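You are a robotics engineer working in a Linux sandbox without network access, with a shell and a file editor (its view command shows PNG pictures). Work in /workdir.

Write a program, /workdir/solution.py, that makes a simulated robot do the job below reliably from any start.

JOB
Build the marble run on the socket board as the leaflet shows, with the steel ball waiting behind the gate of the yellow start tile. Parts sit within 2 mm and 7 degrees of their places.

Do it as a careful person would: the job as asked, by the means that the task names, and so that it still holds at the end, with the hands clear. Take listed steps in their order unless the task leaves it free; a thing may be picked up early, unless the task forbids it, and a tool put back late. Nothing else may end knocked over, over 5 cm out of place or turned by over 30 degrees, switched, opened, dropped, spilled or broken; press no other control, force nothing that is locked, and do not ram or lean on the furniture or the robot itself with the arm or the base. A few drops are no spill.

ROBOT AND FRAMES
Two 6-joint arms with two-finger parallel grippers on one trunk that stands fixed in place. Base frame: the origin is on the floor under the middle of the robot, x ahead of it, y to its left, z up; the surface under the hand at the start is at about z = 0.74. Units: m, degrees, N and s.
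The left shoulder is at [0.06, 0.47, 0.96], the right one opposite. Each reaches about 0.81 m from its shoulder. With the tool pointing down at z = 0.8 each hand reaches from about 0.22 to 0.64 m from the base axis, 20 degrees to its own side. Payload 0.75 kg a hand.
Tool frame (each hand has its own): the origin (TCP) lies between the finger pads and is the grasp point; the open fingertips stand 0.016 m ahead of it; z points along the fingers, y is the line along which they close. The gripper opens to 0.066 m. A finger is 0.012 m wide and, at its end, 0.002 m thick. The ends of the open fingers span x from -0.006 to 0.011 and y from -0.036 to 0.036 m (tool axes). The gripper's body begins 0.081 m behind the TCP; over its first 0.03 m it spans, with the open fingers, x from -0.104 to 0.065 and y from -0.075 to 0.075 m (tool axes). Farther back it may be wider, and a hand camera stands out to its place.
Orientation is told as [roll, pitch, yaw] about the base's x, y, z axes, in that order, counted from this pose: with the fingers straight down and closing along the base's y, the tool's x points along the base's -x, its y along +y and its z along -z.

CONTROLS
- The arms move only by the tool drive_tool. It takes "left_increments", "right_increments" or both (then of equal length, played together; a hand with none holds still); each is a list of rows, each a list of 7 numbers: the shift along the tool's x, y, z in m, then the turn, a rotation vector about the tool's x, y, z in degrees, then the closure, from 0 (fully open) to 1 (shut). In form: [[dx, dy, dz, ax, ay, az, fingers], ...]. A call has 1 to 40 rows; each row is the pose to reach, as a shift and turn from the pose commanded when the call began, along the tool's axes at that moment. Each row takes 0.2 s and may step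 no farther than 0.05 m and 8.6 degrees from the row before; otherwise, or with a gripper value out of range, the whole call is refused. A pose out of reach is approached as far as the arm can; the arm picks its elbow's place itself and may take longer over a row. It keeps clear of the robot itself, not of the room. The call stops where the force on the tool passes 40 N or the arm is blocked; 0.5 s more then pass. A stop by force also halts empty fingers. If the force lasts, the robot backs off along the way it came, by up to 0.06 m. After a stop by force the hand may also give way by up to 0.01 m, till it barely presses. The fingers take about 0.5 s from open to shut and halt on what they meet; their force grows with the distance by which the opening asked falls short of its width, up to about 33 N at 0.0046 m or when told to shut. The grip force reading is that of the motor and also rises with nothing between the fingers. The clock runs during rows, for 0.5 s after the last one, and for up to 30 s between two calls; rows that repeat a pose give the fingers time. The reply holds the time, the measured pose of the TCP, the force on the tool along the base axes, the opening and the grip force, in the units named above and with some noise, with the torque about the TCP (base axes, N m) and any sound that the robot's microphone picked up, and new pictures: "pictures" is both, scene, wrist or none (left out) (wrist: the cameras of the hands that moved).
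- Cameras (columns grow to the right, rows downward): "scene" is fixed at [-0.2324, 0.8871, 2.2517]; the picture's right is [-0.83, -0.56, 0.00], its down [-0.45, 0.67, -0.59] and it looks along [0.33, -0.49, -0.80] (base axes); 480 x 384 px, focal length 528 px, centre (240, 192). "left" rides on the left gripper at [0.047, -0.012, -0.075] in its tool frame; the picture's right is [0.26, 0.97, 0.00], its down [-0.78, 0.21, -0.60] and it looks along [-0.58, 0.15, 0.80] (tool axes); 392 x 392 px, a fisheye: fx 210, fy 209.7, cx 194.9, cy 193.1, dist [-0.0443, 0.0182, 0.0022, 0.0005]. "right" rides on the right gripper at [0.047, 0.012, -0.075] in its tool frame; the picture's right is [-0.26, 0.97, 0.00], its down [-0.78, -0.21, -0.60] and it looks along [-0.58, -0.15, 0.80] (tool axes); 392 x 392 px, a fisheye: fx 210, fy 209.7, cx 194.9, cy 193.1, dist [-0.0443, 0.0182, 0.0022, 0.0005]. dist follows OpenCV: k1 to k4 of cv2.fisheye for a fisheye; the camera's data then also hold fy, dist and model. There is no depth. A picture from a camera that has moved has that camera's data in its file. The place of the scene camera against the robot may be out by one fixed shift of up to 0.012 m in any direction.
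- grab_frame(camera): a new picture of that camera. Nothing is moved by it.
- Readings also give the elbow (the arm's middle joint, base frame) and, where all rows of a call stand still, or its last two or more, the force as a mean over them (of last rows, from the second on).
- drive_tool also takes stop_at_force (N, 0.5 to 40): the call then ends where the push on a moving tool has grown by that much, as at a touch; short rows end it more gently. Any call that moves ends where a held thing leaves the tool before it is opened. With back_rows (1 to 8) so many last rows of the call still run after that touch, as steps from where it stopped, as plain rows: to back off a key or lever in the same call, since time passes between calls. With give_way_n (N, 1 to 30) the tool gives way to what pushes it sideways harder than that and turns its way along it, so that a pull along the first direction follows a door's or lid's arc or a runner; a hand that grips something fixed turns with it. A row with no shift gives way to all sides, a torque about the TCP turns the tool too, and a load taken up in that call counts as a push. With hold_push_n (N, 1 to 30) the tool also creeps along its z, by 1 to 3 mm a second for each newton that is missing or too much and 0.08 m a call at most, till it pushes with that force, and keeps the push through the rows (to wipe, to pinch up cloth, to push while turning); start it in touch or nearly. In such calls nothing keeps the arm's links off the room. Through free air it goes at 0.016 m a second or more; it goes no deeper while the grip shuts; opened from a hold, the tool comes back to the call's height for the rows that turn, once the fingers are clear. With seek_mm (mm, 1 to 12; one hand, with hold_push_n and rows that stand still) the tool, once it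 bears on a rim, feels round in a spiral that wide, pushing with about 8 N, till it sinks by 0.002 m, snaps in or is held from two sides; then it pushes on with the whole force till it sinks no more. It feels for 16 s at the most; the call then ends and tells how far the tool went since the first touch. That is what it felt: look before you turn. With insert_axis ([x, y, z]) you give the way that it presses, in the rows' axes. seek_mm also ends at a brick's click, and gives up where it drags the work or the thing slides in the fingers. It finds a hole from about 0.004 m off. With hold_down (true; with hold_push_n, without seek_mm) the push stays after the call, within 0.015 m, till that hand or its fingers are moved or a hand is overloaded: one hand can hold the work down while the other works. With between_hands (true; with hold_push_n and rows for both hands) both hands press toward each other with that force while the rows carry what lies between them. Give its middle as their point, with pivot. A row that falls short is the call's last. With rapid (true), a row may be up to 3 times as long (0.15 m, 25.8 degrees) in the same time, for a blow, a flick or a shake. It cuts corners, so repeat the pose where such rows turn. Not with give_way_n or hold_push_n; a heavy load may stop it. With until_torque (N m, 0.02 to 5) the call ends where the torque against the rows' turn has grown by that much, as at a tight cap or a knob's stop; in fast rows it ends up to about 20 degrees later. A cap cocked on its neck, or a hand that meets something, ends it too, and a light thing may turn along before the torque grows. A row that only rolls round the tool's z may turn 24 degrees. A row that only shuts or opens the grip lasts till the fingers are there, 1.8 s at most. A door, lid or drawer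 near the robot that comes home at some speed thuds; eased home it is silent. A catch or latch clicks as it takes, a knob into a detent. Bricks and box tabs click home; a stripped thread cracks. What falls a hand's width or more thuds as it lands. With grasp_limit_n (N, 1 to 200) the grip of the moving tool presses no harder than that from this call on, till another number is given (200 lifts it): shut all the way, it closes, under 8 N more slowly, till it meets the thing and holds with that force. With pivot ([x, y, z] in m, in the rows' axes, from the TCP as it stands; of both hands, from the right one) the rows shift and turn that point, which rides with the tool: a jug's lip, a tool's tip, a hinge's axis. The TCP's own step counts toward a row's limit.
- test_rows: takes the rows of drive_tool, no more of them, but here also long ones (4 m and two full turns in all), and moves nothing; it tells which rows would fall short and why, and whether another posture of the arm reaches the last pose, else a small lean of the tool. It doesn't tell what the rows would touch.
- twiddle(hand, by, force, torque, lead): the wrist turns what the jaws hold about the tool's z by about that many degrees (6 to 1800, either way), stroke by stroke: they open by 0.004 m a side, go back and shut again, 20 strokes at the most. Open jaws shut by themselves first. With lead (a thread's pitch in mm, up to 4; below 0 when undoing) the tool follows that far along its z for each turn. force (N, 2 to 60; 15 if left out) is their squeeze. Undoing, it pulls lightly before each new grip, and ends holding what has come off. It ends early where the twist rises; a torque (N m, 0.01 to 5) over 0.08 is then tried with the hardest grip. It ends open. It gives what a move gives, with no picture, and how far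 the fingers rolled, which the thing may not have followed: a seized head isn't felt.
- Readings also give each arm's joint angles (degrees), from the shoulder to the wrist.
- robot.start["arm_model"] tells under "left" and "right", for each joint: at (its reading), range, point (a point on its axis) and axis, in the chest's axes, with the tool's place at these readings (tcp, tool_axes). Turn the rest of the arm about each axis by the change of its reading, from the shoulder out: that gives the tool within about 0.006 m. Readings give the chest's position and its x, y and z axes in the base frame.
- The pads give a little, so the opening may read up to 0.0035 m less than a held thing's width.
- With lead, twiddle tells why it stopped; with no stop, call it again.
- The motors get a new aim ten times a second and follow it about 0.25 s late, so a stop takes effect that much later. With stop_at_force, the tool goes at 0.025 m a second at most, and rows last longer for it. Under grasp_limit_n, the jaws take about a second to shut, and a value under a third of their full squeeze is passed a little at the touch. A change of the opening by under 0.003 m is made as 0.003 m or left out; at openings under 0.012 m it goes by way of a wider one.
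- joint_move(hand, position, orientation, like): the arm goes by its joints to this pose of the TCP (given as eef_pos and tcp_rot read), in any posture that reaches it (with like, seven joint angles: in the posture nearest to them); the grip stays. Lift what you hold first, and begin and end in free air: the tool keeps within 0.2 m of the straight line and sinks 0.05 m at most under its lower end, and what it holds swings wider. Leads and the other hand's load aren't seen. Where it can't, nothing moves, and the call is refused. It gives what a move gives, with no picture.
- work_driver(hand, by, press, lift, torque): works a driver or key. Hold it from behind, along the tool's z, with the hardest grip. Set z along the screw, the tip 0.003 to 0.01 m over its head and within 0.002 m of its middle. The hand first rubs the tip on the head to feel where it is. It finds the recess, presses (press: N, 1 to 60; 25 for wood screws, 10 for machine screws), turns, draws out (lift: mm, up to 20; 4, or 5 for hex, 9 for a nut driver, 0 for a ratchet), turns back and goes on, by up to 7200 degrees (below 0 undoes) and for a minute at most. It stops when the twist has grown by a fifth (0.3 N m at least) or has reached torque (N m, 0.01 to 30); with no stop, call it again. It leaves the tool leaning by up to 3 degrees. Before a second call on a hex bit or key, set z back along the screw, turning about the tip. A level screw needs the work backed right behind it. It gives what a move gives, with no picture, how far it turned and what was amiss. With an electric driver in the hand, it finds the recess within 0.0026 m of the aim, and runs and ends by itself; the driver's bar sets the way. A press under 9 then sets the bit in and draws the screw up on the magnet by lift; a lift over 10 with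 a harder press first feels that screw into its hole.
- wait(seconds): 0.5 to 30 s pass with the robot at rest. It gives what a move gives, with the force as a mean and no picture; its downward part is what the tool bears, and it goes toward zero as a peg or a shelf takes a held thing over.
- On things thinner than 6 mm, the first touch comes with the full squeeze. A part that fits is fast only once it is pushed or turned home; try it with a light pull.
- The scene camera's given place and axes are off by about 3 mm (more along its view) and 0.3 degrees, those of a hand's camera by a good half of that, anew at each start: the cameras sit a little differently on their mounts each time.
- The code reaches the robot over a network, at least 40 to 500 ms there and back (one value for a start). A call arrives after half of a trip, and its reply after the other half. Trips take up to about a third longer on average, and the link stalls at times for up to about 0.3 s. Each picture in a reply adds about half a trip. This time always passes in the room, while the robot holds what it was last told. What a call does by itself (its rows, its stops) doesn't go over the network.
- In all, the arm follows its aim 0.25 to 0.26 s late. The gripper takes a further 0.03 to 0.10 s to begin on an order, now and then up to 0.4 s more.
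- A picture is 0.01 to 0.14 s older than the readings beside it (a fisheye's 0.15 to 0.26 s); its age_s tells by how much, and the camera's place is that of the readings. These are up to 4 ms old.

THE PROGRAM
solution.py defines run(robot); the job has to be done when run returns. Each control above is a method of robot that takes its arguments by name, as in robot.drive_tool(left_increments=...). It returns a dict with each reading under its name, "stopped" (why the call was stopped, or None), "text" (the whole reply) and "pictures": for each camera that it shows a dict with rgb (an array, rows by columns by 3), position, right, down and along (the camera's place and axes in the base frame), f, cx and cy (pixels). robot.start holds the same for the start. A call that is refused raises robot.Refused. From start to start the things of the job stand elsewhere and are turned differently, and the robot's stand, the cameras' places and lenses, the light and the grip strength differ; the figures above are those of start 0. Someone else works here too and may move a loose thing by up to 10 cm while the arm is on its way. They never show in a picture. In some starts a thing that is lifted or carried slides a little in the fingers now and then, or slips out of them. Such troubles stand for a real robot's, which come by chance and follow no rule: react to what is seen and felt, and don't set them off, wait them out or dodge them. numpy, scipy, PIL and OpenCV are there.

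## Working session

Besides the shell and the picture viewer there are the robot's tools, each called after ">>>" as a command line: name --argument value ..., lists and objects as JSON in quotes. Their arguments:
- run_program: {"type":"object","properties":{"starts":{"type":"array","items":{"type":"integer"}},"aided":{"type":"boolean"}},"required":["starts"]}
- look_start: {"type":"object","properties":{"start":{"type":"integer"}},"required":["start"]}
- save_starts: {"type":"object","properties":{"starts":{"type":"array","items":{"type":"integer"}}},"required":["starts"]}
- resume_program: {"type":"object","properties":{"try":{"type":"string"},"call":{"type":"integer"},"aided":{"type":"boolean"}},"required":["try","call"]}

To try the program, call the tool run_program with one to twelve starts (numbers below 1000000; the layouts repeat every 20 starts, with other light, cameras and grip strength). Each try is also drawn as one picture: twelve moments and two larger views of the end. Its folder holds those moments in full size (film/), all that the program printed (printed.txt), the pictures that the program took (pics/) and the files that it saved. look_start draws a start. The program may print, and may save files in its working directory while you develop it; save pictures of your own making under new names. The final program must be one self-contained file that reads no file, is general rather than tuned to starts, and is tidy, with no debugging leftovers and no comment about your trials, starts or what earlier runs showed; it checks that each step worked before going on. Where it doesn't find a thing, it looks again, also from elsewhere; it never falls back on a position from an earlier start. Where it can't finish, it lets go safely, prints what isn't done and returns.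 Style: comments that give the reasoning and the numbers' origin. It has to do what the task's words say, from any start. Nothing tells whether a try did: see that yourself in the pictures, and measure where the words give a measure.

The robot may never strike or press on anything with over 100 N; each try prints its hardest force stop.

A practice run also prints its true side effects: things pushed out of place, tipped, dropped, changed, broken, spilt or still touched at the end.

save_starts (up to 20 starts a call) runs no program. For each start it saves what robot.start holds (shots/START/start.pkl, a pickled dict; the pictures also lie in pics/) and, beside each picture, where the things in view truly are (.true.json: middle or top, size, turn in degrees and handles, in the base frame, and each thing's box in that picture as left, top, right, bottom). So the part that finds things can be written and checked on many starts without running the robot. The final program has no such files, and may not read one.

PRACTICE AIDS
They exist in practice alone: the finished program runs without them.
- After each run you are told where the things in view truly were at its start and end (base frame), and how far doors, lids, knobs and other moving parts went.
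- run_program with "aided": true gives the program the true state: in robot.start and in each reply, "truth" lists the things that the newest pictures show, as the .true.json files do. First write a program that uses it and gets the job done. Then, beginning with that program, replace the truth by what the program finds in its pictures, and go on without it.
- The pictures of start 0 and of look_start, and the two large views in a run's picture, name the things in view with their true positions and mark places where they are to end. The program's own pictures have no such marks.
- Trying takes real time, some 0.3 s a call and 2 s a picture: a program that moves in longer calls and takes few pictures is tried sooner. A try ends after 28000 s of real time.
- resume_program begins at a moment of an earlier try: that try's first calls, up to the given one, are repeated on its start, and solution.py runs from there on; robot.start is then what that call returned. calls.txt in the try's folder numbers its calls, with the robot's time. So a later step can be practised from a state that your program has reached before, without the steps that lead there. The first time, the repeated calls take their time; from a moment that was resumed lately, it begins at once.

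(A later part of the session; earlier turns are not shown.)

```bash
cd /workdir; cat src/45_parts.py
```

```text
# --------------------------------------------------------------------------
# The parts.  Sizes are in mm here, fitted to hand pictures from several sides.
# --------------------------------------------------------------------------

STOREY = 10 * MM    # the body of a riser or tile
PEG = 3 * MM        # the hexagonal peg under it, and the depth of a socket

Solid = namedtuple("Solid", "middle radius low high")   # an upright cylinder


def mm_line(start, end, count, across=(0, 1, 0), grows=ANY):
    return line(np.array(start) * MM, np.array(end) * MM, across, grows, count)


def mm_arc(radius, z, count, first=0.0, last=360.0, middle=(0, 0), grows=ANY):
    return arc(radius * MM, z * MM, grows, count, first, last, np.array(middle) * MM)


def grip_pose(heading, tilt, roll, depth, offset=0.0):
    """The tool with the lower corner of its 10.4 mm wide fingertips this far under the origin (degrees and mm).

    With an offset, the tool is shifted along its x.
    """
    lean = np.sin(tilt * DEG)
    beyond = (depth - 5.2 * abs(lean) - offset * lean) / np.cos(tilt * DEG)
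    return tool_pose((0, 0, 0), heading * DEG, tilt * DEG, roll * DEG) @ shift(offset * MM, 0, beyond * MM) @ inv(PINCH)


class Kind:
    """What a sort of part looks like, and how it can be held."""

    name = ""
    period = 2 * np.pi   # after this turn it looks and fits the same
    stands = 0.0         # its origin's height over a flat top that it lies on
    laid_out = 0.0       # its origin's height over the table as it is laid out
    face = 0.0           # the height, over its origin, of what is seen from above
    width = 0.0          # between the fingers
    opening = FULL_GAP   # of the fingers as they come and go
    cylinders = ()       # x, y, radius, bottom and top of the cylinders that it is made of
    cell = 2 * MM        # of the plan in which it is sought
    stencil_yaws = (0.0,)
    freedom = np.ones(6)   # which of the six numbers of its pose a picture tells
    blur = 0.0           # evens out glints before its edges are fitted
    contrast = 0.3       # the least difference of its tint between it and its surroundings
    distinct = -1.0      # the same, for each of its pairs of zones by itself
    sure = 0.8           # the least share of its edges that match where it is found anew
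    likely = 0.68        # the same, where it is expected
    drop = 2.5 * MM      # how far over its seat it is let go
    guided = PEG         # below this height over its seat it can touch the seat's sides
    within = slack(0.5, 1.5, 1.5, 1)   # how well it is lined up before that
    play = slack(1.5, 1.5, 2, 5)       # how far from its seat it may be seen when it sits there

    def __init__(self):
        poses, awkwardness = zip(*self.list_grips())
        self.grips, self.awkwardness = np.array(poses), np.array(awkwardness)
        self.size = max(np.hypot(x, y) + radius for x, y, radius, _, _ in self.cylinders)
        # Points around its underside, to keep it off things while it is carried.
        self.hull = np.concatenate([mm_arc(radius, -self.stands / MM, int(radius / 2) + 1, middle=(x, y)).points
                                    for x, y, radius, _, _ in self.cylinders])

    def list_grips(self):
        """Yield each pose of the tool in the part's axes, with a cost for how awkward it is."""
        raise NotImplementedError

    def tint(self, rgb):
        """How much each cell of a plan has of the part's look, from 0 to 1; steel is grey, and unlike the ground around it."""
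        ground = cv2.medianBlur(np.uint8(np.clip(rgb, 0, 255)), 45)
        blueness = rgb[..., 2] / (rgb[..., 0] + 5)
        return ramp(norm(rgb - ground, axis=-1), 20, 110) * ramp(blueness, 0.65, 0.8) * ramp(blueness, 1.7, 1.4)

    def zones(self, x, y):
        """Pairs of zones around its origin (x and y in mm): the first has that look, the second has not."""
        raise NotImplementedError

    def outline(self, eye):
        """The edges that fix its place, for a camera at this point of its own axes."""
        raise NotImplementedError

    def edges(self, eye):
        """All of its edges."""
        return self.outline(eye)

    def looks(self):
        """Itself, and what else it may look like."""
        return [self]

    def solids(self, pose):
        for x, y, radius, low, high in np.array(self.cylinders) * MM:
            middle = carry(pose, (x, y, 0))
            yield Solid(middle[:2], radius, middle[2] + low, middle[2] + high)

    def seatings(self):
        """Each way to let it go over a seat, in the seat's axes, with a cost."""
        return [(turn("z", yaw), 0.0) for yaw in np.arange(0, 2 * np.pi - 1e-6, self.period)]

    def fills(self, gap):
        """Whether fingers shut to this gap hold it; the pads give up to 3.5 mm."""
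        return -4.5 * MM < gap - self.width < 2 * MM

    def sits(self, miss):
        """Whether it is in its place when seen this step off it; the bounds are less than its peg is high and wide."""
        return norm(miss[:2]) < 1.5 * MM and abs(miss[2]) < 1.8 * MM and norm(miss[3:5]) < 2.5 * DEG and abs(miss[5]) < 5 * DEG

    def turned_like(self, seat, pose):
        """Of the ways to sit on a seat, the one nearest to a pose."""
        yaw = yaw_of(inv(seat) @ pose)
        return seat @ turn("z", yaw - wrap(yaw, self.period))


class Disc(Kind):
    """A riser or tile; its origin is the middle of the face that it stands on, above its peg."""

    radius = 29.5
    stands = PEG
    laid_out = 7 * MM
    face = STOREY
    contrast = 0.2
    ports = ()       # directions of its pockets, in degrees
    rim = None       # the top edge of its wall
    inner = None     # the edges that fix its turn

    def __init__(self):
        self.width = 2 * self.radius * MM
        self.cylinders = ((0, 0, self.radius - 0.3, 0, 9.5),) + self.cylinders
        super().__init__()

    def list_grips(self):
        for heading, tilt in itertools.product(range(0, 360, 5), range(0, 46, 5)):
            # A finger is 10 degrees wide to each side at the rim, and a pocket 13.
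            if all(abs(wrap(heading + 90 - port, 180)) >= 30 for port in self.ports):
                # The fingertips' middle is 4 to 5.5 mm up its wall, so that their lower corner stays clear.
                pose = shift(z=(4 + 2 * np.sin(tilt * DEG)) * MM) @ tool_pose((0, 0, 0), heading * DEG, tilt * DEG)
                # Beyond 30 degrees the camera sees its top at a very flat angle.
                yield pose @ inv(PINCH), (tilt / 25) ** 2 + (tilt / 30) ** 6

    def zones(self, x, y):
        distance = np.hypot(x, y) - self.radius
        return [(distance < -3, (distance > 4) & (distance < 10))]

    def edges(self, eye):
        return self.outline(eye) + self.inner


class Riser(Disc):
    name = "teal riser"
    radius = 22.5
    period = 60 * DEG
    rim = mm_arc(22.35, 10, 36, grows=-RED)
    inner = hexagon(14.95 * MM, STOREY, GREEN, 5)
    within = slack(0.5, 1.5, 1.5, 1.3)

    def tint(self, rgb):
        return ramp(1 - rgb[..., 0] / (rgb[..., 1:].min(-1) + 5), 0.15, 0.35)

    def outline(self, eye):
        """Both edges of the white ring, which reaches 1.3 mm down the wall."""
        faces = ((eye - self.rim.points) * self.rim.across).sum(1) > 0
        outer = Edges(self.rim.points - np.outer(faces, (0, 0, 1.3 * MM)), *self.rim.fields()[1:])
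        return outer + mm_arc(20.7, 10, 36, grows=RED)


def pocket_edges(port):
    """The top of the 13.6 mm wide pocket that takes a rail's end."""
    return joined(mm_line((23, y, 10), (28.3, y, 10), 3) for y in (-6.8, 6.8)).at(turn("z", port * DEG))


class Tile(Disc):
    def outline(self, eye):
        """The wall's top, and its foot where it faces the camera; neither where the two can't be told apart."""
        sight = eye - self.rim.points
        wall = self.rim.points[:, 2] * (sight * self.rim.across).sum(1) / norm(sight, axis=1)
        foot = Edges(self.rim.points * (1, 1, 0), *self.rim.fields()[1:])
        return self.rim[(wall < 0.4 * MM) | (wall > 2.2 * MM)] + foot[wall > 2.2 * MM]


class Bend(Tile):
    name = "white bend tile"
    ports = (180, 60)
    rim = mm_arc(29.5, 10, 32, 196, 404) + mm_arc(29.5, 10, 14, 76, 164)
    inner = joined([pocket_edges(180), pocket_edges(60)]
                   + [mm_arc(36.95 + side, 10, 12, 272, 328, (-21.33, 36.95)) for side in (-6.66, 6.66)])

    def tint(self, rgb):
        return ramp(rgb.min(-1), 100, 170)


class Catch(Tile):
    name = "orange catch tile"
    ports = (180,)
    rim = mm_arc(29.5, 10, 44, -164, 164)
    inner = joined([mm_arc(19.4, 10, 28, -155, 155)] + [mm_line((-19, y, 10), (-28.3, y, 10), 7) for y in (-6.8, 6.8)])

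    def tint(self, rgb):
        red, green, blue = np.moveaxis(rgb + 5, -1, 0)
        return ramp(green / red, 0.72, 0.6) * ramp(blue / red, 0.55, 0.42)


class Start(Tile):
    """Its half away from the pocket is 6 mm higher and carries the gate's button."""

    name = "yellow start tile"
    ports = (0,)
    cylinders = ((-15, 0, 14, 0, 15.5), (-9, 17, 10, 0, 15.5), (-10, -16.7, 5.5, 0, 23.3))
    rim = mm_arc(29.5, 16, 24, 92, 268) + mm_arc(29.5, 10, 9, 16, 76) + mm_arc(29.5, 10, 9, -76, -16)
    inner = joined([pocket_edges(0), mm_arc(6.6, 16, 6, 90, 270, (-15.5, 0)), mm_arc(5.8, 23.8, 12, middle=(-10, -16.7))]
                   + [mm_line((1.75, 8 * s, 16), (1.75, 28.5 * s, 16), 6, (1, 0, 0))
                      + mm_line((-14, 6.6 * s, 16), (1, 6.6 * s, 16), 5)
                      + mm_line((8, 6 * s, 10), (21, 6.8 * s, 10), 4) for s in (-1, 1)])

    def tint(self, rgb):
        red, green, blue = np.moveaxis(rgb + 5, -1, 0)
        return ramp(green / red, 0.6, 0.72) * ramp(blue / green, 0.55, 0.4)


class Rail(Kind):
    """Two steel rods, joined near each end by a cream plate with cheeks; its origin lies between the rods."""

    period = np.pi
    stands = 3.2 * MM
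    laid_out = 14 * MM   # on two supports
    width = 12.6 * MM
    opening = 22 * MM
    cell = 1 * MM
    stencil_yaws = np.arange(0, 180, 4) * DEG
    blur = 0.5 * MM
    distinct = 0.2
    sure = 0.75
    drop = 4 * MM
    guided = 6.7 * MM
    cheek_ends = (-1, 1)   # the ends whose cheeks are brighter than the ground

    def __init__(self, name, half, holds, middle_plate=()):
        self.name, self.half, self.holds = name, half, holds
        self.plate_ends = (half - 8.3, half - 17) + middle_plate
        self.within = np.array([0.8 * MM, 0.5 * MM, 3 * MM, 3 * DEG, 1.5 / half, 0.5 / half])
        self.play = np.array([1.5 * MM, 1 * MM, 1.5 * MM, 2 * DEG, 1.5 / half, 1 * DEG])
        self.cylinders = tuple((x, 0, 7, -3, 2) for x in np.linspace(7 - half, half - 7, int(half / 4)))
        super().__init__()

    def list_grips(self):
        for x, heading, tilt, roll, depth in itertools.product(
                self.holds, (0, 180), range(-10, 46, 5), range(-25, 26, 5), (5.5, 4.5, 3.2)):
            # Rolled fingers meet one rod nearer to their tips.
            spare = depth - 6.3 * abs(np.sin(roll * DEG))
            if spare >= 2.5:
                cost = (tilt / 30) ** 2 + (roll / 15) ** 2 + (x / 30) ** 2 + (5.5 - spare) / 2
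                yield shift(x * MM) @ grip_pose(heading, tilt, roll, depth), cost

    def seatings(self):
        """Let go with one rod a little low, it rolls flat in the pockets; that lets the hand reach farther."""
        return [(flip @ turn("x", roll * DEG), (roll / 9) ** 2)
                for flip, _ in super().seatings() for roll in (0, -7, 7, -14, 14)]

    def sits(self, miss):
        """It has about 1.2 mm of play along the pockets; an end that has missed its pocket lies 4 mm too high or more."""
        beside, above = np.abs(miss[1:3]) + np.abs(miss[[5, 4]]) * self.half * MM
        return abs(miss[0]) < 2 * MM and beside < 1.6 * MM and above < 2.3 * MM

    def zones(self, x, y):
        """Each half by itself, so that the rods have to end where they should."""
        pairs = []
        for s in (-1, 1):
            inward, rods = self.half - s * x, np.abs(np.abs(y) - 5) < 1.1
            plate = np.any([np.abs(s * x - end + 4.35) < 6.5 for end in self.plate_ends[::2]], 0)
            between = (np.abs(y) < 1.6) & ~plate
            pairs += [(rods & (inward > 2) & (s * x > 0), between & (inward > 0) & (s * x > 0)),
                      (rods & (inward > 2) & (s * x > 0), (np.abs(np.abs(y) - 11.5) < 1.5) & (inward > 0) & (s * x > 0)),
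                      (rods & (inward > 1) & (inward < 7), rods & (inward < -2.5) & (inward > -9))]
        return pairs

    def outline(self, eye):
        """The plates' ends, the cheeks' bright tops and the rods' tips; few points on the rods' sides, which mirror the room."""
        pieces = [mm_line((s * x, -2.3, -1.8), (s * x, 2.3, -1.8), 4, (1, 0, 0)) for s in (-1, 1) for x in self.plate_ends]
        for s, side in itertools.product((-1, 1), repeat=2):
            pieces.append(mm_line((side * self.half, 5 * s - 0.4, 0), (side * self.half, 5 * s + 0.4, 0), 2, (1, 0, 0)))
            y = 7.45 * s + 0.8 * side
            pieces += [mm_line((end * (self.half - 9.2), y, 2.7), (end * (self.half - 18.6), y, 2.7), 4, (0, side, 0), -BRIGHT)
                       for end in self.cheek_ends]
            # A rod's outline lies to each side of its axis, across the line of sight; cheeks hide some of the outer one.
            across = unit(np.array([0, eye[2], 5 * s * MM - eye[1]]))
            point, length = np.array([0, 5 * s, 0]) + 1.3 * side * across, np.array([self.half - 1, 0, 0])
            rod = mm_line(point - length, point + length, int(self.half / 6), across)
            from_end = self.half - np.abs(rod.points[:, 0]) / MM
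            pieces.append(rod[(side != s) | (from_end < 7) | (from_end > 21)])
        return joined(pieces)

    def looks(self):
        """Over the white board the cheeks may be darker than the ground."""
        shaded = copy.copy(self)
        shaded.cheek_ends = ()
        return [self, shaded]


class Ball(Kind):
    name = "steel ball"
    period = 10 * DEG
    stands = 6.35 * MM
    laid_out = 17 * MM   # on a post
    width = 12.7 * MM
    opening = 20 * MM
    cylinders = ((0, 0, 6.35, -6, 6),)
    cell = 1 * MM
    freedom = np.array([1, 1, 0.1, 0.01, 0.01, 0.01])
    contrast = 0.4
    distinct = 0.5
    sure = 0.85
    likely = 0.55
    drop = guided = 5 * MM
    within = slack(0.8, 2, 5, 5)
    dip = 0.0            # how far under the level the edge of the ground lies that it mirrors

    def list_grips(self):
        for heading, tilt, depth in itertools.product(range(0, 360, 10), range(0, 46, 5), (3.4, 4.4)):
            # Tilted fingers take it nearer to their lower corner, which leaves more of them beyond its middle.
            pose = grip_pose(heading, tilt, 0, depth, -2.6 * np.sin(tilt * DEG))
            yield pose, (tilt / 30) ** 2 + (4.4 - depth)

    def zones(self, x, y):
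        """Its surroundings on each side by themselves, since a rail's plate has rods on two sides only."""
        distance, side = np.hypot(x, y), np.arctan2(y, x) // (60 * DEG) % 6
        return [(distance < 4.6, (distance > 7) & (distance < 11) & (side == k)) for k in range(6)]

    def outline(self, eye):
        """The horizon as the ball mirrors it: the room above is bluer than anything that the ball lies on."""
        normals = unit(unit(eye) + mm_arc(1, 0, 24).across * np.cos(self.dip) - (0, 0, np.sin(self.dip)))
        along = unit(np.roll(normals, -1, 0) - np.roll(normals, 1, 0))
        return Edges(self.stands * normals, along, np.cross(along, unit(eye)), -BLUE)

    def looks(self):
        """In a socket it mirrors the white board down to the socket's rim, 10 mm out and 6 mm down."""
        sunk = copy.copy(self)
        sunk.dip = 31 * DEG
        return [self, sunk]

    def seatings(self):
        """Let go a little up the groove, it rolls down to the gate."""
        return [(shift(-3.5 * MM) @ way, cost) for way, cost in super().seatings()]

    def sits(self, miss):
        return norm(miss[:3]) < 4.5 * MM

    def turned_like(self, seat, pose):
        return frame(pose[:3, :3], seat[:3, 3])


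RISER, BEND, CATCH, START, BALL = Riser(), Bend(), Catch(), Start(), Ball()
SHORT_RAIL = Rail("short track rail", 36.7, holds=(0,))
LONG_RAIL = Rail("long track rail", 66.7, holds=(-22, -14, 0, 14, 22), middle_plate=(3.8,))
KINDS = RISER, START, CATCH, BEND, LONG_RAIL, SHORT_RAIL, BALL   # large ones first, as they have bits like small ones


def eye_of(shot, pose):
    return carry(inv(pose), shot.eye[:3, 3])


def fits_near(shot, kind, guess, loose, axes):
    """Yield fits of a part: a disc's from the guess itself, then anything's from a search around it."""
    own = inv(axes) @ guess

    def settle(pose):
        expected = axes
        if isinstance(kind, Disc):
            outline = kind.outline(eye_of(shot, pose @ own)).at(own)
            pose = fit_edges(shot, pose, outline, np.r_[loose[:5], 0.1 * DEG], (3, 2)).pose
            swing = round(min(3 * loose[5], kind.period / 2) / DEG)
            yaws = np.arange(-swing, swing + 1) * DEG
            turns = own @ np.array([turn("z", yaw) for yaw in yaws]) @ inv(own)
            pose = pose @ turns[np.argmax(match_scores(shot, pose @ turns, kind.inner.at(own)) - 0.01 * (yaws / loose[5]) ** 2)]
            expected = axes @ own @ turn("z", yaw_of(inv(guess) @ pose @ own)) @ inv(own)
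        fit = fit_edges(shot, pose, kind.edges(eye_of(shot, pose @ own)).at(own), loose, (2.5, 2, 1.5), expected)
        return fit._replace(pose=fit.pose @ own)

    if isinstance(kind, Disc):
        yield settle(axes)
    yield settle(search(shot, axes, kind.edges(eye_of(shot, guess)).at(own), loose))


def locate(shot, kind, guess, *slacks, axes=None):
    """Fit a part near a guess, with each slack in turn till the fit is good; they are in its own axes, or in those given.

    One picture tells little about the distance along the line of sight, so a fit from farther off has to be clearly better.
    """
    if kind.blur:
        shot = shot.blurred(kind.blur * shot.focal[0] / norm(eye_of(shot, guess)))
    best = None
    for loose, look in itertools.product(slacks, kind.looks()):
        for fit in fits_near(shot, look, guess, loose * kind.freedom, guess if axes is None else axes):
            if best is None or 3 * fit.matched - fit.shown > 3 * best.matched - 0.85 * best.shown:
                best = fit
            if best.holds(0.88):
                return best
    return best


def locate_held(shot, kind, tool, held):
    """Fit a part in the fingers: it lies midway between them, but may have slid or swung in their plane."""
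    pinch, guess = tool @ PINCH, tool @ held
    across = pinch[:3, 1]
    forward = unit(np.cross(across, guess[:3, 2]))
    slacks = [np.array([3 * MM, 0.25 * MM, 3 * MM, 2 * DEG, 4 * DEG, 6 * DEG])]
    if isinstance(kind, Rail):
        # The flat fingers leave a rail no turn about the upright.
        along, slacks[0][5] = forward * np.sign(forward @ guess[:3, 0]), 0.2 * DEG
        guess[:3, :3] = np.array([along, np.cross(guess[:3, 2], along), guess[:3, 2]]).T
        # Its distance and slope were seen better while it lay level, so those are kept if they will do.
        slacks.insert(0, np.array([0.25 * MM, 0.25 * MM, 0.25 * MM, 1 * DEG, 0.25 * DEG, 0.2 * DEG]))
    guess[:3, 3] -= across * (across @ (guess - pinch)[:3, 3])
    axes = frame(np.array([forward, across, np.cross(forward, across)]).T, pinch[:3, 3])
    return locate(shot, kind, guess, *slacks, axes=axes)


def spot(shot, kind, height):
    """Poses at this height at which the picture shows the kind's look in the kind's shape, the best first."""
    ahead = shot.eye[:3, 3] + (shot.eye[2, 3] - height) * shot.eye[:3, 2] / 4
    colours, shown, points = shot.plan(shift(ahead[0], ahead[1], height + kind.face), 0.24, kind.cell)
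    tint = np.float32(np.where(shown, kind.tint(colours), 0))
    x, y = plan_grid(kind.size + 15, kind.cell / MM)
    answers = []
    for yaw in kind.stencil_yaws:
        pairs = kind.zones(x * np.cos(yaw) + y * np.sin(yaw), y * np.cos(yaw) - x * np.sin(yaw))
        stencil = np.mean([inside / inside.sum() - outside / outside.sum() for inside, outside in pairs], 0)
        answers.append(cv2.filter2D(tint, -1, np.float32(stencil), borderType=cv2.BORDER_CONSTANT))
    answer, best_yaw = np.max(answers, 0), np.argmax(answers, 0)
    while answer.max() > kind.contrast:
        row, column = np.unravel_index(np.argmax(answer), answer.shape)
        yield level(*points[row, column, :2], height, kind.stencil_yaws[best_yaw[row, column]])
        cv2.circle(answer, (int(column), int(row)), int(kind.width / kind.cell), 0.0, -1)


def stands_out(shot, kind, pose):
    """The least contrast among a kind's pairs of zones at a pose; what is hidden counts against it."""
    reach = kind.size + 30
    colours, shown, _ = shot.plan(pose @ shift(z=kind.face), reach * MM, kind.cell)
    tint = kind.tint(colours)
    return min(np.where(shown, tint, 0)[inside].mean() - np.where(shown, tint, 1)[outside].mean()
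               for inside, outside in kind.zones(*plan_grid(reach, kind.cell / MM)))
```

```bash
cd /workdir; cat src/55_site.py src/60_plan.py
```

```text
# --------------------------------------------------------------------------
# The run as the leaflet shows it, and what is known to stand where
# --------------------------------------------------------------------------

TRAY_Z = TABLE_Z + 4 * MM

# The corners of the board in the ball's order: risers, tile, and the tile's turn that points its pockets along the run.
TOWERS = ((4, START, 60), (3, BEND, 180), (1, BEND, 120), (0, CATCH, -60))


class Step:
    """One part of the run: its kind, and the earlier steps that it rests on."""

    def __init__(self, name, kind, rests_on=(), nominal=None):
        self.name, self.kind, self.rests_on, self.nominal = name, kind, rests_on, nominal
        self.pose = None   # in the board's axes, once it has been seen in its place
        self.tries = 0     # parts that have been brought to its seat

    def seat(self):
        """Where it belongs, in the board's axes, going by how the parts under it came to lie."""
        under = [step.pose for step in self.rests_on]
        if self.kind is BALL:
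            return under[0] @ shift(-8.5 * MM, 0, 15.5 * MM)
        if isinstance(self.kind, Rail):
            # The rods' ends lie on the pockets' floors, 4.6 mm up and 26.7 mm from each tile's middle.
            ends = []
            for step, other in zip(self.rests_on, under[::-1]):
                pockets = [carry(step.pose @ turn("z", port * DEG), (26.7 * MM, 0, 4.6 * MM)) for port in step.kind.ports]
                ends.append(min(pockets, key=lambda pocket: norm(pocket - other[:3, 3])))
            x, y, z = ends[1] - ends[0]
            return level(*np.mean(ends, 0), np.arctan2(y, x)) @ turn("y", -np.arctan2(z, np.hypot(x, y)))
        if not under:
            return self.nominal
        # Each socket has some play; aiming halfway back to the true line keeps a tower from drifting.
        return between(self.nominal, shift(z=STOREY) @ RISER.turned_like(under[0], self.nominal), 0.5)


def leaflet_steps(board):
    """Risers, tiles, rails, ball; within each the far ones first, so that the hand need not reach over them."""
    def remoteness(step):
        spot = carry(board, np.mean([s.nominal[:3, 3] for s in step.rests_on], 0) if step.nominal is None
                     else step.nominal[:3, 3])
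        return -round(min(norm((spot - shoulder(side))[:2]) for side in SIDE), 3)

    risers, tiles = [], []
    for number, (corner, (count, kind, yaw)) in enumerate(zip(CORNERS, TOWERS), 1):
        under = ()
        for storey in range(count):
            risers.append(Step(f"riser {storey + 1} of tower {number}", RISER, under, level(*corner[:2], storey * STOREY)))
            under = (risers[-1],)
        tiles.append(Step(f"the {kind.name} of tower {number}", kind, under, level(*corner[:2], count * STOREY, yaw * DEG)))
    rails = [Step(f"the rail from tower {k + 1} to {k + 2}", kind, tiles[k:k + 2])
             for k, kind in enumerate((SHORT_RAIL, LONG_RAIL, SHORT_RAIL))]
    ball = Step("the ball behind the gate", BALL, tiles[:1])
    return [step for group in (risers, tiles, rails) for step in sorted(group, key=remoteness)] + [ball]


class Part:
    """A part that is not built in."""

    def __init__(self, kind, pose):
        self.kind, self.pose = kind, pose
        self.held = self.taken_at = None   # in the fingers: its pose in the tool's axes, and where the tool took it


class Site:
    """The board, the run on it so far, and the loose parts."""

    def __init__(self, board):
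        self.board = board
        self.steps = leaflet_steps(board)
        self.loose = []
        self.doubtful = []   # parts that were loose before a trouble

    def built(self):
        return [step for step in self.steps if step.pose is not None]

    def next_step(self):
        return next((step for step in self.steps if step.pose is None), None)

    def carried_by(self, step):
        return [other for other in self.built() if step in other.rests_on]

    def solids(self, but=None):
        """Everything but the board, less one part or step."""
        things = [(part.kind, part.pose) for part in self.loose if part is not but]
        things += [(step.kind, self.board @ step.pose) for step in self.built() if step is not but]
        return [solid for kind, pose in things for solid in kind.solids(pose)]

    def is_clear(self, points, beside, above, but=None, floor=TABLE_Z, leaflet=True):
        """For each set of points (sets, points, 3): whether all keep their distance from everything."""
        sockets = carry(self.board, SOCKETS)
        x, y, z = np.moveaxis(points, -1, 0)
        z = z - above
        # The leaflet is about as wide as 0.5 m, stands 4 cm or more behind the board and leans back by 17 degrees.
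        wall = sockets[:, 0].max() + BOARD_MARGIN + 0.04 + 0.3 * (z - TABLE_Z) if leaflet else np.inf
        clear = (z > floor) & ((x < wall) | (np.abs(y - self.board[1, 3]) > 0.26))
        for middle, radius, _, high in [Solid(p[:2], BOARD_MARGIN, TABLE_Z, p[2]) for p in sockets] + self.solids(but):
            clear &= (z > high) | ((x - middle[0]) ** 2 + (y - middle[1]) ** 2 > (radius + beside) ** 2)
        return clear.all(1)

    def hand_is_clear(self, tools, gap, but=None, floor=TABLE_Z):
        """The fingertips may just touch what they stand over; the farther from them, the more room is kept."""
        points = hand_points(gap)
        room = ramp(PINCH[2, 3] - points[:, 2], 0, 60 * MM)
        return self.is_clear(carry(tools, points), (3 + 7 * room) * MM, (-0.7 + 9 * room) * MM, but, floor)

    def track_board(self, shot, near=(0, 0, 0)):
        """Fit the board and its towers' tops to a picture, truest at a point of the board's axes.

        This follows the board as it gets nudged, and takes out what the calibration has left.
        """
        tops = [step for step in self.built() if isinstance(step.kind, Disc)
                and not any(isinstance(other.kind, Disc) for other in self.carried_by(step))]
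        anchor = shift(*near)
        edges = joined([SOCKET_EDGES] + [step.kind.edges(eye_of(shot, self.board @ step.pose)).at(step.pose) for step in tops])
        edges = edges.at(inv(anchor))
        guess = self.board @ anchor
        fit = fit_edges(shot.behind(self.solids()), level(*guess[:3, 3], yaw_of(guess)),
                        edges[norm(edges.points, axis=1) < 0.17], slack(3, 0.7, 0.15, 0.7), (6, 4, 3, 2, 1.5))
        if fit.shown >= 20:
            if not fit.holds(0.55):
                raise Trouble("the board is not where it was")
            self.board = fit.pose @ inv(anchor)
        return fit

    def track_tile(self, shot, step, *slacks):
        """Note how a built tile has shifted and turned in its tower's play; False if the picture doesn't tell."""
        fit = locate(shot.behind(self.solids(but=step)), step.kind, self.board @ step.pose, *slacks)
        if not fit.holds(0.82, 33):
            return False
        moved = inv(self.board @ step.pose) @ fit.pose
        step.pose = step.pose @ level(*moved[:2, 3], 0, yaw_of(moved))
        return True

    def track_seat(self, shot, step):
        """A step's seat as a picture shows it."""
        self.track_board(shot, step.seat()[:3, 3])
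        for under in step.rests_on:
            if isinstance(under.kind, Tile):
                self.track_tile(shot, under, slack(0.15, 0.1, 0.1, 0.5), slack(1, 0.1, 0.1, 2.5))
        return self.board @ step.seat()

    def is_over_board(self, pose):
        return norm(carry(self.board, SOCKETS)[:, :2] - pose[:2, 3], axis=1).min() < BOARD_MARGIN

    def scan(self, shot, kinds):
        """Add the loose parts of these kinds that a picture from high up shows."""
        for kind in kinds:
            if self.missing(kind) > 0:
                for guess in itertools.islice(spot(shot.behind(self.solids()), kind, TABLE_Z + kind.laid_out), 15):
                    pose = self.identify(shot, kind, guess) if self.missing(kind) > 0 else None
                    if pose is not None:
                        self.loose.append(Part(kind, pose))

    def identify(self, shot, kind, guess):
        """The pose of a part that isn't known yet, near a guess; None if there is no such part."""
        on_board = shot.along_sight(guess, BOARD_Z - PEG / 2 + kind.stands)
        if self.is_over_board(on_board):
            guess = on_board
        if any(norm(guess[:2, 3] - solid.middle) < solid.radius + 9 * MM for solid in self.solids()):
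            return None
        yaw = 60 if isinstance(kind, Disc) else 2
        whole = len(kind.edges(eye_of(shot, guess)).points)
        for loose in slack(3, 3, 1.5, yaw), slack(4, 6, 10, yaw):
            fit = locate(shot.behind(self.solids()), kind, guess, loose)
            # On the tray, half of the long rail is much like a short one, and a rail's plate like the ball.
            distinct = stands_out(shot, kind, fit.pose) > kind.distinct - (0.2 if guess is on_board else 0)
            if distinct and fit.holds(kind.sure, (kind.sure - 0.1) * whole):
                # Taken to lie too high, it costs a second look; too low, the hand would run into it.
                return shot.along_sight(fit.pose, max(fit.pose[2, 3], guess[2, 3] - 2 * MM))
        return None

    def missing(self, kind):
        """How many more parts of a kind the run needs than are known."""
        needed = sum(step.kind is kind and step.pose is None for step in self.steps)
        return needed - sum(part.kind is kind for part in self.loose)


# --------------------------------------------------------------------------
# Choosing a part, an arm and a grip
# --------------------------------------------------------------------------

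HOVER = 22 * MM      # the hand looks from this far over where it grips
RELAY_COST = 5.0     # as bad as holding a part with the tool tilted by 40 degrees, twice

# One carry: goal is where the part is to lie, and final tells its seat from a place in between.
Leg = namedtuple("Leg", "cost part arm grip goal final")


class Planner:
    """Neither arm reaches everything, so a part may have to be put down for the other arm, or for another grip."""

    def __init__(self, site, arms):
        self.site, self.arms = site, arms

    def costs(self, arm, kind, pose, but=None):
        """The cost of each of a kind's grips on a part at this pose."""
        tools = pose @ kind.grips
        cost = np.maximum(arm.strain(tools), arm.strain(shift(z=HOVER) @ tools)) + kind.awkwardness / 2
        able = np.isfinite(cost)
        if able.any():
            # A rail on the table is so low that the fingertips have to feel for the table.
            floor = min(pose[2, 3] - kind.stands, TRAY_Z) - 1.5 * MM
            cost[able] += np.where(self.site.hand_is_clear(tools[able], kind.opening, but, floor), 0, np.inf)
        return cost

    def view(self, kind, pose, tried=()):
        """An arm and a pose of its tool from which a part is seen well: over one of its grips, and unlike those tried."""
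        raised = shift(z=HOVER) @ pose
        options = []
        for arm in self.arms:
            tools, costs = raised @ kind.grips, self.costs(arm, kind, raised)
            for view in tried:
                costs = costs + 20 * ramp(angle_between(view, tools), 30 * DEG, 0)
            options.append((costs.min(), arm, tools[np.argmin(costs)]))
        cost, arm, tool = min(options, key=lambda option: option[0])
        if not np.isfinite(cost):
            raise Trouble(f"no arm can look at the {kind.name}")
        return arm, tool

    def grip_in_place(self, step):
        """The arm and the grip that suit a built part best."""
        pose = self.site.board @ step.pose
        costs = np.array([self.costs(arm, step.kind, pose, step) for arm in self.arms])
        arm, grip = np.unravel_index(np.argmin(costs), costs.shape)
        if not np.isfinite(costs.min()):
            raise Trouble(f"no arm can get at {step.name}")
        return self.arms[arm], step.kind.grips[grip]

    def relay_places(self, kind, but):
        """Free places on the table in front of the board; for the ball, which would roll away there, free sockets."""
        site = self.site
        if kind is BALL:
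            spots = carry(site.board, SOCKETS - (0, 0, PEG))
        else:
            toward_robot = -np.sign(site.board[0, 1])
            spots = carry(site.board, [(x, toward_robot * (ROW + BOARD_MARGIN + 0.055), -BOARD_HEIGHT)
                                       for x in (-0.08, 0, 0.08)])
        size = kind.size * MM + 15 * MM
        for x, y, z in spots:
            if all(norm((x, y) - solid.middle) > solid.radius + size for solid in site.solids(but)):
                for yaw in np.arange(0, 360, 30) * DEG:
                    place = level(x, y, z + kind.stands, yaw)
                    if kind is BALL or site.is_clear(carry(place, kind.hull)[None], 5 * MM, -1 * MM, but)[0]:
                        yield place

    def best_leg(self, parts, seat):
        """The cheapest first carry that brings one of the parts toward a seat."""
        kind = parts[0].kind
        but = parts[0] if len(parts) == 1 else None
        goals, extras = zip(*[(seat @ way, extra) for way, extra in kind.seatings()])
        at_goal = {arm: np.array([self.costs(arm, kind, shift(z=kind.drop) @ goal, but) + extra
                                  for goal, extra in zip(goals, extras)]) for arm in self.arms}
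        # A small cost for turning the hand keeps the choice from wavering between two looks.
        at_part = {(part, arm): self.costs(arm, kind, part.pose, part) + 0.3 * angle_between(arm.tool, part.pose @ kind.grips)
                   for part in parts for arm in self.arms}

        def legs(places, at_place, final, onward=0.0):
            for (part, arm), first in at_part.items():
                total = first + at_place[arm] + onward
                place, grip = np.unravel_index(np.argmin(total), total.shape)
                yield Leg(total[place, grip], part, arm, kind.grips[grip], places[place], final)

        options = list(legs(goals, at_goal, True))
        places = list(self.relay_places(kind, but)) if min(leg.cost for leg in options) > RELAY_COST else []
        if places:
            lying = {arm: np.array([self.costs(arm, kind, place, but) for place in places]) for arm in self.arms}
            onward = np.min([(lying[arm] + at_goal[arm].min(0)).min(1) for arm in self.arms], 0)
            if kind is BALL:
                # It is let go a little over the socket, and how it is turned there doesn't matter.
                lying = {arm: np.array([self.costs(arm, kind, shift(z=PEG) @ place, but) for place in places])
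                         for arm in self.arms}
            options += legs(places, lying, False, RELAY_COST + onward[:, None])
        best = min(options, key=lambda leg: leg.cost)
        if not np.isfinite(best.cost):
            raise Trouble(f"no arm can take the {kind.name} to its place")
        return best
```

```bash
cd /workdir; cat src/10_geometry.py src/20_linkage.py src/35_hand.py
```

```text
import copy
import itertools
from collections import Counter, namedtuple

import cv2
import numpy as np
from scipy.spatial.transform import Rotation

MM = 1e-3
DEG = np.pi / 180
inv = np.linalg.inv
norm = np.linalg.norm


class Trouble(Exception):
    """A step did not work out; the text says which."""


# --------------------------------------------------------------------------
# Poses: 4 x 4 matrices, in metres and radians
# --------------------------------------------------------------------------

def frame(rotation=np.eye(3), position=(0, 0, 0)):
    pose = np.eye(4)
    pose[:3, :3] = rotation
    pose[:3, 3] = position
    return pose


def shift(x=0.0, y=0.0, z=0.0):
    return frame(position=(x, y, z))


def turn(axis, angle):
    """A turn about the axis "x", "y" or "z"."""
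    i, j = {"x": (1, 2), "y": (2, 0), "z": (0, 1)}[axis]
    pose = np.eye(4)
    pose[i, i] = pose[j, j] = np.cos(angle)
    pose[j, i] = np.sin(angle)
    pose[i, j] = -pose[j, i]
    return pose


def level(x, y, z, yaw=0.0):
    return shift(x, y, z) @ turn("z", yaw)


def carry(pose, points):
    """Points given in a pose's own axes, in the axes that the pose is given in; for one pose or many."""
    origin = pose[:3, 3] if pose.ndim == 2 else pose[:, None, :3, 3]
    return np.asarray(points) @ np.swapaxes(pose[..., :3, :3], -1, -2) + origin


def from_step(step):
    """Six numbers (shift, rotation vector) as a pose; for one step or many."""
    pose = np.zeros(step.shape[:-1] + (4, 4))
    pose[..., :3, :3] = Rotation.from_rotvec(step[..., 3:]).as_matrix()
    pose[..., :3, 3], pose[..., 3, 3] = step[..., :3], 1
    return pose


def to_step(pose):
    return np.r_[pose[:3, 3], Rotation.from_matrix(pose[:3, :3]).as_rotvec()]


def between(start, end, share):
    step = to_step(inv(start) @ end)
    return start @ from_step(share * step)


def wrap(angle, period=2 * np.pi):
    return (angle + period / 2) % period - period / 2


def yaw_of(pose):
    return np.arctan2(pose[1, 0] - pose[0, 1], pose[0, 0] + pose[1, 1])


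def lean_of(pose):
    return np.arccos(np.clip(pose[2, 2], -1, 1))


def apart(a, b):
    """The distance between two poses, seen from above."""
    return norm(a[:2, 3] - b[:2, 3])


def angle_between(a, b):
    """The turn from one pose to another, or to each of many."""
    return np.arccos(np.clip(((a[:3, :3] * b[..., :3, :3]).sum((-1, -2)) - 1) / 2, -1, 1))


def ramp(values, zero, one):
    return np.clip((values - zero) / (one - zero), 0, 1)


def unit(vectors):
    return vectors / np.maximum(norm(vectors, axis=-1, keepdims=True), 1e-12)


# --------------------------------------------------------------------------
# The arms' linkage (lengths and ranges from robot.start["arm_model"])
# --------------------------------------------------------------------------

SIDE = {"left": 1, "right": -1}
UPPER_ARM = np.array([0.06, 0.0, 0.3])
FOREARM = 0.3
WRIST_TO_TCP = 0.1998
DOWN = frame(np.diag([-1.0, 1.0, -1.0]))   # the tool at roll = pitch = yaw = 0

# The joints are kept well inside their ranges.  With the elbow straighter than
# 40 degrees its friction reads as 40 N and stops the call, and with the wrist
# straighter than 15 degrees the rows fall short.
JOINT_LOW = np.array([-120, -40, 40, -150, 15, -168]) * DEG
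JOINT_HIGH = np.array([120, 68, 150, 150, 115, 168]) * DEG


def shoulder(side):
    return np.array([0.06, 0.47 * SIDE[side], 0.96])


def chain(side, q):
    """The TCP's pose at the joint angles q, and a point and the axis of each joint."""
    links = (None, None, UPPER_ARM, (0, 0, FOREARM), None, None)
    pose = shift(*shoulder(side))
    points, axes = [], []
    for link, axis, angle in zip(links, "zyyzyz", q):
        if link is not None:
            pose = pose @ shift(*link)
        pose = pose @ turn(axis, angle)
        points.append(pose[:3, 3])
        axes.append(pose[:3, "xyz".index(axis)])
    return pose @ shift(z=WRIST_TO_TCP), np.array(points), np.array(axes)


def jacobian(side, q):
    """How the TCP shifts and turns (base axes) with each joint."""
    pose, points, axes = chain(side, q)
    return np.r_[np.cross(axes, pose[:3, 3] - points).T, axes.T]


def joints_for(side, pose):
    """The inverse of chain for one pose or many, elbow up; beyond the reach it gives a straight elbow."""
    x, y, z = (pose[..., :3, 3] - pose[..., :3, 2] * WRIST_TO_TCP - shoulder(side)).T
    upper, crook = norm(UPPER_ARM), np.arctan2(UPPER_ARM[0], UPPER_ARM[2])
    bend = np.arccos(np.clip((x * x + y * y + z * z - upper ** 2 - FOREARM ** 2) / (2 * upper * FOREARM), -1, 1))
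    q1 = np.arctan2(y, x)
    q2 = np.arctan2(np.hypot(x, y), z) - crook - np.arctan2(FOREARM * np.sin(bend), upper + FOREARM * np.cos(bend))
    q3 = bend + crook
    rest = Rotation.from_euler("zy", -np.array([q1, q2 + q3]).T).as_matrix() @ pose[..., :3, :3]
    return np.array([q1, q2, q3, np.arctan2(rest[..., 1, 2], rest[..., 0, 2]),
                     np.arccos(np.clip(rest[..., 2, 2], -1, 1)), np.arctan2(rest[..., 2, 1], -rest[..., 2, 0])]).T


def joint_room(q):
    """How far each joint is from the nearer of its limits; below 0 if beyond it."""
    return np.minimum(q - JOINT_LOW, JOINT_HIGH - q)


def weight_torques(side, q):
    """The links' weight on each joint, in N m; rough masses do, as their effect is fitted."""
    pose, points, axes = chain(side, q)
    masses = (((points[0] + points[2]) / 2, 0.8, 1), ((points[2] + points[3]) / 2, 0.8, 2),
              (points[3] + 0.09 * pose[:3, 2], 0.9, 5))
    torques = np.zeros(6)
    for centre, mass, last in masses:
        lever = centre - points[:last + 1]
        torques[:last + 1] += 9.81 * mass * (lever[:, 0] * axes[:last + 1, 1] - lever[:, 1] * axes[:last + 1, 0])
    return torques


def read_pose(side, reply):
    rotation = Rotation.from_euler("xyz", reply[side + "_tcp_rot"], degrees=True).as_matrix()
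    return frame(rotation @ DOWN[:3, :3], reply[side + "_eef_pos"])


def read_joints(side, reply):
    """The joint angles, sharpened by the TCP's reading: their 0.1 degree is 1 mm at the hand."""
    s = -SIDE[side]
    q = np.array(reply[side + "_joint angles"])[[0, 1, 3, 4, 5, 6]] * DEG * [s, 1, 1, s, 1, s]
    read, own = read_pose(side, reply), chain(side, q)[0]
    miss = np.r_[(read - own)[:3, 3], to_step(read @ inv(own))[3:]]
    rounding = np.repeat([0.1 * MM, 0.05 * DEG], 3)
    rows = jacobian(side, q) / rounding[:, None]
    return q + np.linalg.solve(rows.T @ rows + np.eye(6) / (0.06 * DEG) ** 2, rows.T @ (miss / rounding))


class Linkage:
    """Where the hand truly is at given motor readings.

    The faults are an offset of each joint, the give of joints 2 to 5 per N m of
    weight, and a small shift and turn of the hand on the wrist.
    """

    SPREAD = np.r_[[2 * DEG] * 6, [0.6 * DEG] * 4, [0.7 * MM] * 3, [0.15 * DEG] * 3]

    def __init__(self, side, faults=np.zeros(16)):
        self.side = side
        self.faults = faults
        self.hand = from_step(faults[10:])

    def bend(self, q):
        return self.faults[:6] + np.r_[0, self.faults[6:10], 0] * weight_torques(self.side, q)

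    def tool(self, q):
        return chain(self.side, q + self.bend(q))[0] @ self.hand

    def solve(self, pose):
        """The readings at which the tool is truly at this pose."""
        true = joints_for(self.side, pose @ inv(self.hand))
        return true - self.bend(true - self.bend(true))


# --------------------------------------------------------------------------
# The hand as its own camera sees it
# --------------------------------------------------------------------------

FULL_GAP = 0.066
PINCH = shift(3.6 * MM, 0, 16.3 * MM)   # midway between the fingertips' edges, where the toed-in fingers grip


def tool_pose(position, heading, tilt=0.0, roll=0.0):
    """The tool with its camera behind it as seen along heading, and its fingers tilted that way."""
    return level(*position, heading) @ turn("x", roll) @ turn("y", -tilt) @ DOWN


def nominal_mount(side):
    """The camera in the tool's axes, as the robot's description gives it."""
    s = SIDE[side]
    axes = np.array([[0.26 * s, 0.97, 0.0], [-0.78, 0.21 * s, -0.6], [-0.58, 0.15 * s, 0.8]]).T
    return frame(Rotation.from_matrix(axes).as_matrix(), (0.047, -0.012 * s, -0.075))


def finger_corners(gap, s):
    """One finger's outline, measured in hand pictures: the near and the far corner of its
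    tip, a point up its far edge and one up its back (s is the sign of its y)."""
    corners = np.array([(8.8, 0.1, 16.8), (-1.6, 0.1, 16.8), (-23.1, 5.8, -45), (16.7, 19.6, -25)]) * MM
    return (corners + (0, gap / 2, 0)) * (1, s, 1)


def hand_points(gap):
    """Points on the outside of the fingers and of the gripper's body."""
    points = []
    for s in (-1, 1):
        near, far, up, back = finger_corners(gap, s)
        outer = np.array([0, s, 0]) * MM
        for tip, root in ((near + 2 * outer, back), (far + 2 * outer, up + 20 * outer), (near, back - 16 * outer), (far, up)):
            points += [tip + share * (root - tip) for share in (0, 0.12, 0.3, 0.6, 1)]
    body = itertools.product(np.linspace(-104, 65, 7), np.linspace(-75, 75, 7))
    return np.array(points + [np.array([x, y, -81]) * MM for x, y in body if x in (-104, 65) or abs(y) == 75])


def finger_edges(gap):
    pieces = []
    for s in (-1, 1):
        near, far, up, back = finger_corners(gap, s)
        pieces += [line(near + 0.15 * (far - near), far + 0.15 * (near - far), (0, -s, 0), BRIGHT, 6),
                   line(far + 0.03 * (up - far), up, (0, -s, 0), BRIGHT, 14),
                   line(near + 0.05 * (back - near), back, (1, 0, 0.3), BRIGHT, 14)]
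    return joined(pieces)


def find_mount(side, pictures, gap):
    """The camera's true place on the hand, from the fingers' outline.

    The brightest of several pictures at each pixel shows the black fingers on a light ground.
    """
    shot = Shot({**pictures[0], "rgb": np.max([p["rgb"] for p in pictures], 0)}, nominal_mount(side))
    edges = finger_edges(gap)
    # The cameras are off by about 1 mm across their view and 2 mm along it.
    steps = itertools.product(np.arange(-4, 4.1, 0.5), np.arange(-4, 4.1, 0.5), np.arange(-7, 7.1, 1))
    tries = [shift(*shot.eye[:3, :3] @ step * MM) for step in np.array(list(steps))]
    first = tries[np.argmax(match_scores(shot, tries, edges, full=60))]
    fit = fit_edges(shot, first, edges, slack(3, 3, 0.2, 0.2), expected=np.eye(4), faint=8)
    if not fit.holds(0.7):
        raise Trouble(f"the {side} camera does not show its fingers clearly")
    return inv(fit.pose) @ shot.eye


def mask_hand(shot, tool, gap):
    """Strike the fingers, their knuckles and the palm out of a shot's free pixels."""
    hidden = np.zeros_like(shot.free)
    for s in (-1, 1):
        near, far, up, back = finger_corners(gap, s)
        knuckle = [back + np.array([x, s * y, z]) * MM for x, y, z in ((6, 4, -6), (10, 25, -15), (-20, 60, -45))]
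        corners = np.array([near, back, *knuckle, far + 1.4 * (up - far), far, near])
        outline = np.concatenate([np.linspace(a, b, 8) for a, b in zip(corners, corners[1:])])
        cv2.fillPoly(hidden, [np.int32(np.round(shot.pixels(carry(tool, outline))))], 1)
    hidden[340:] = 1
    shot.free[cv2.dilate(hidden, np.ones((5, 5), np.uint8)) > 0] = 0
```

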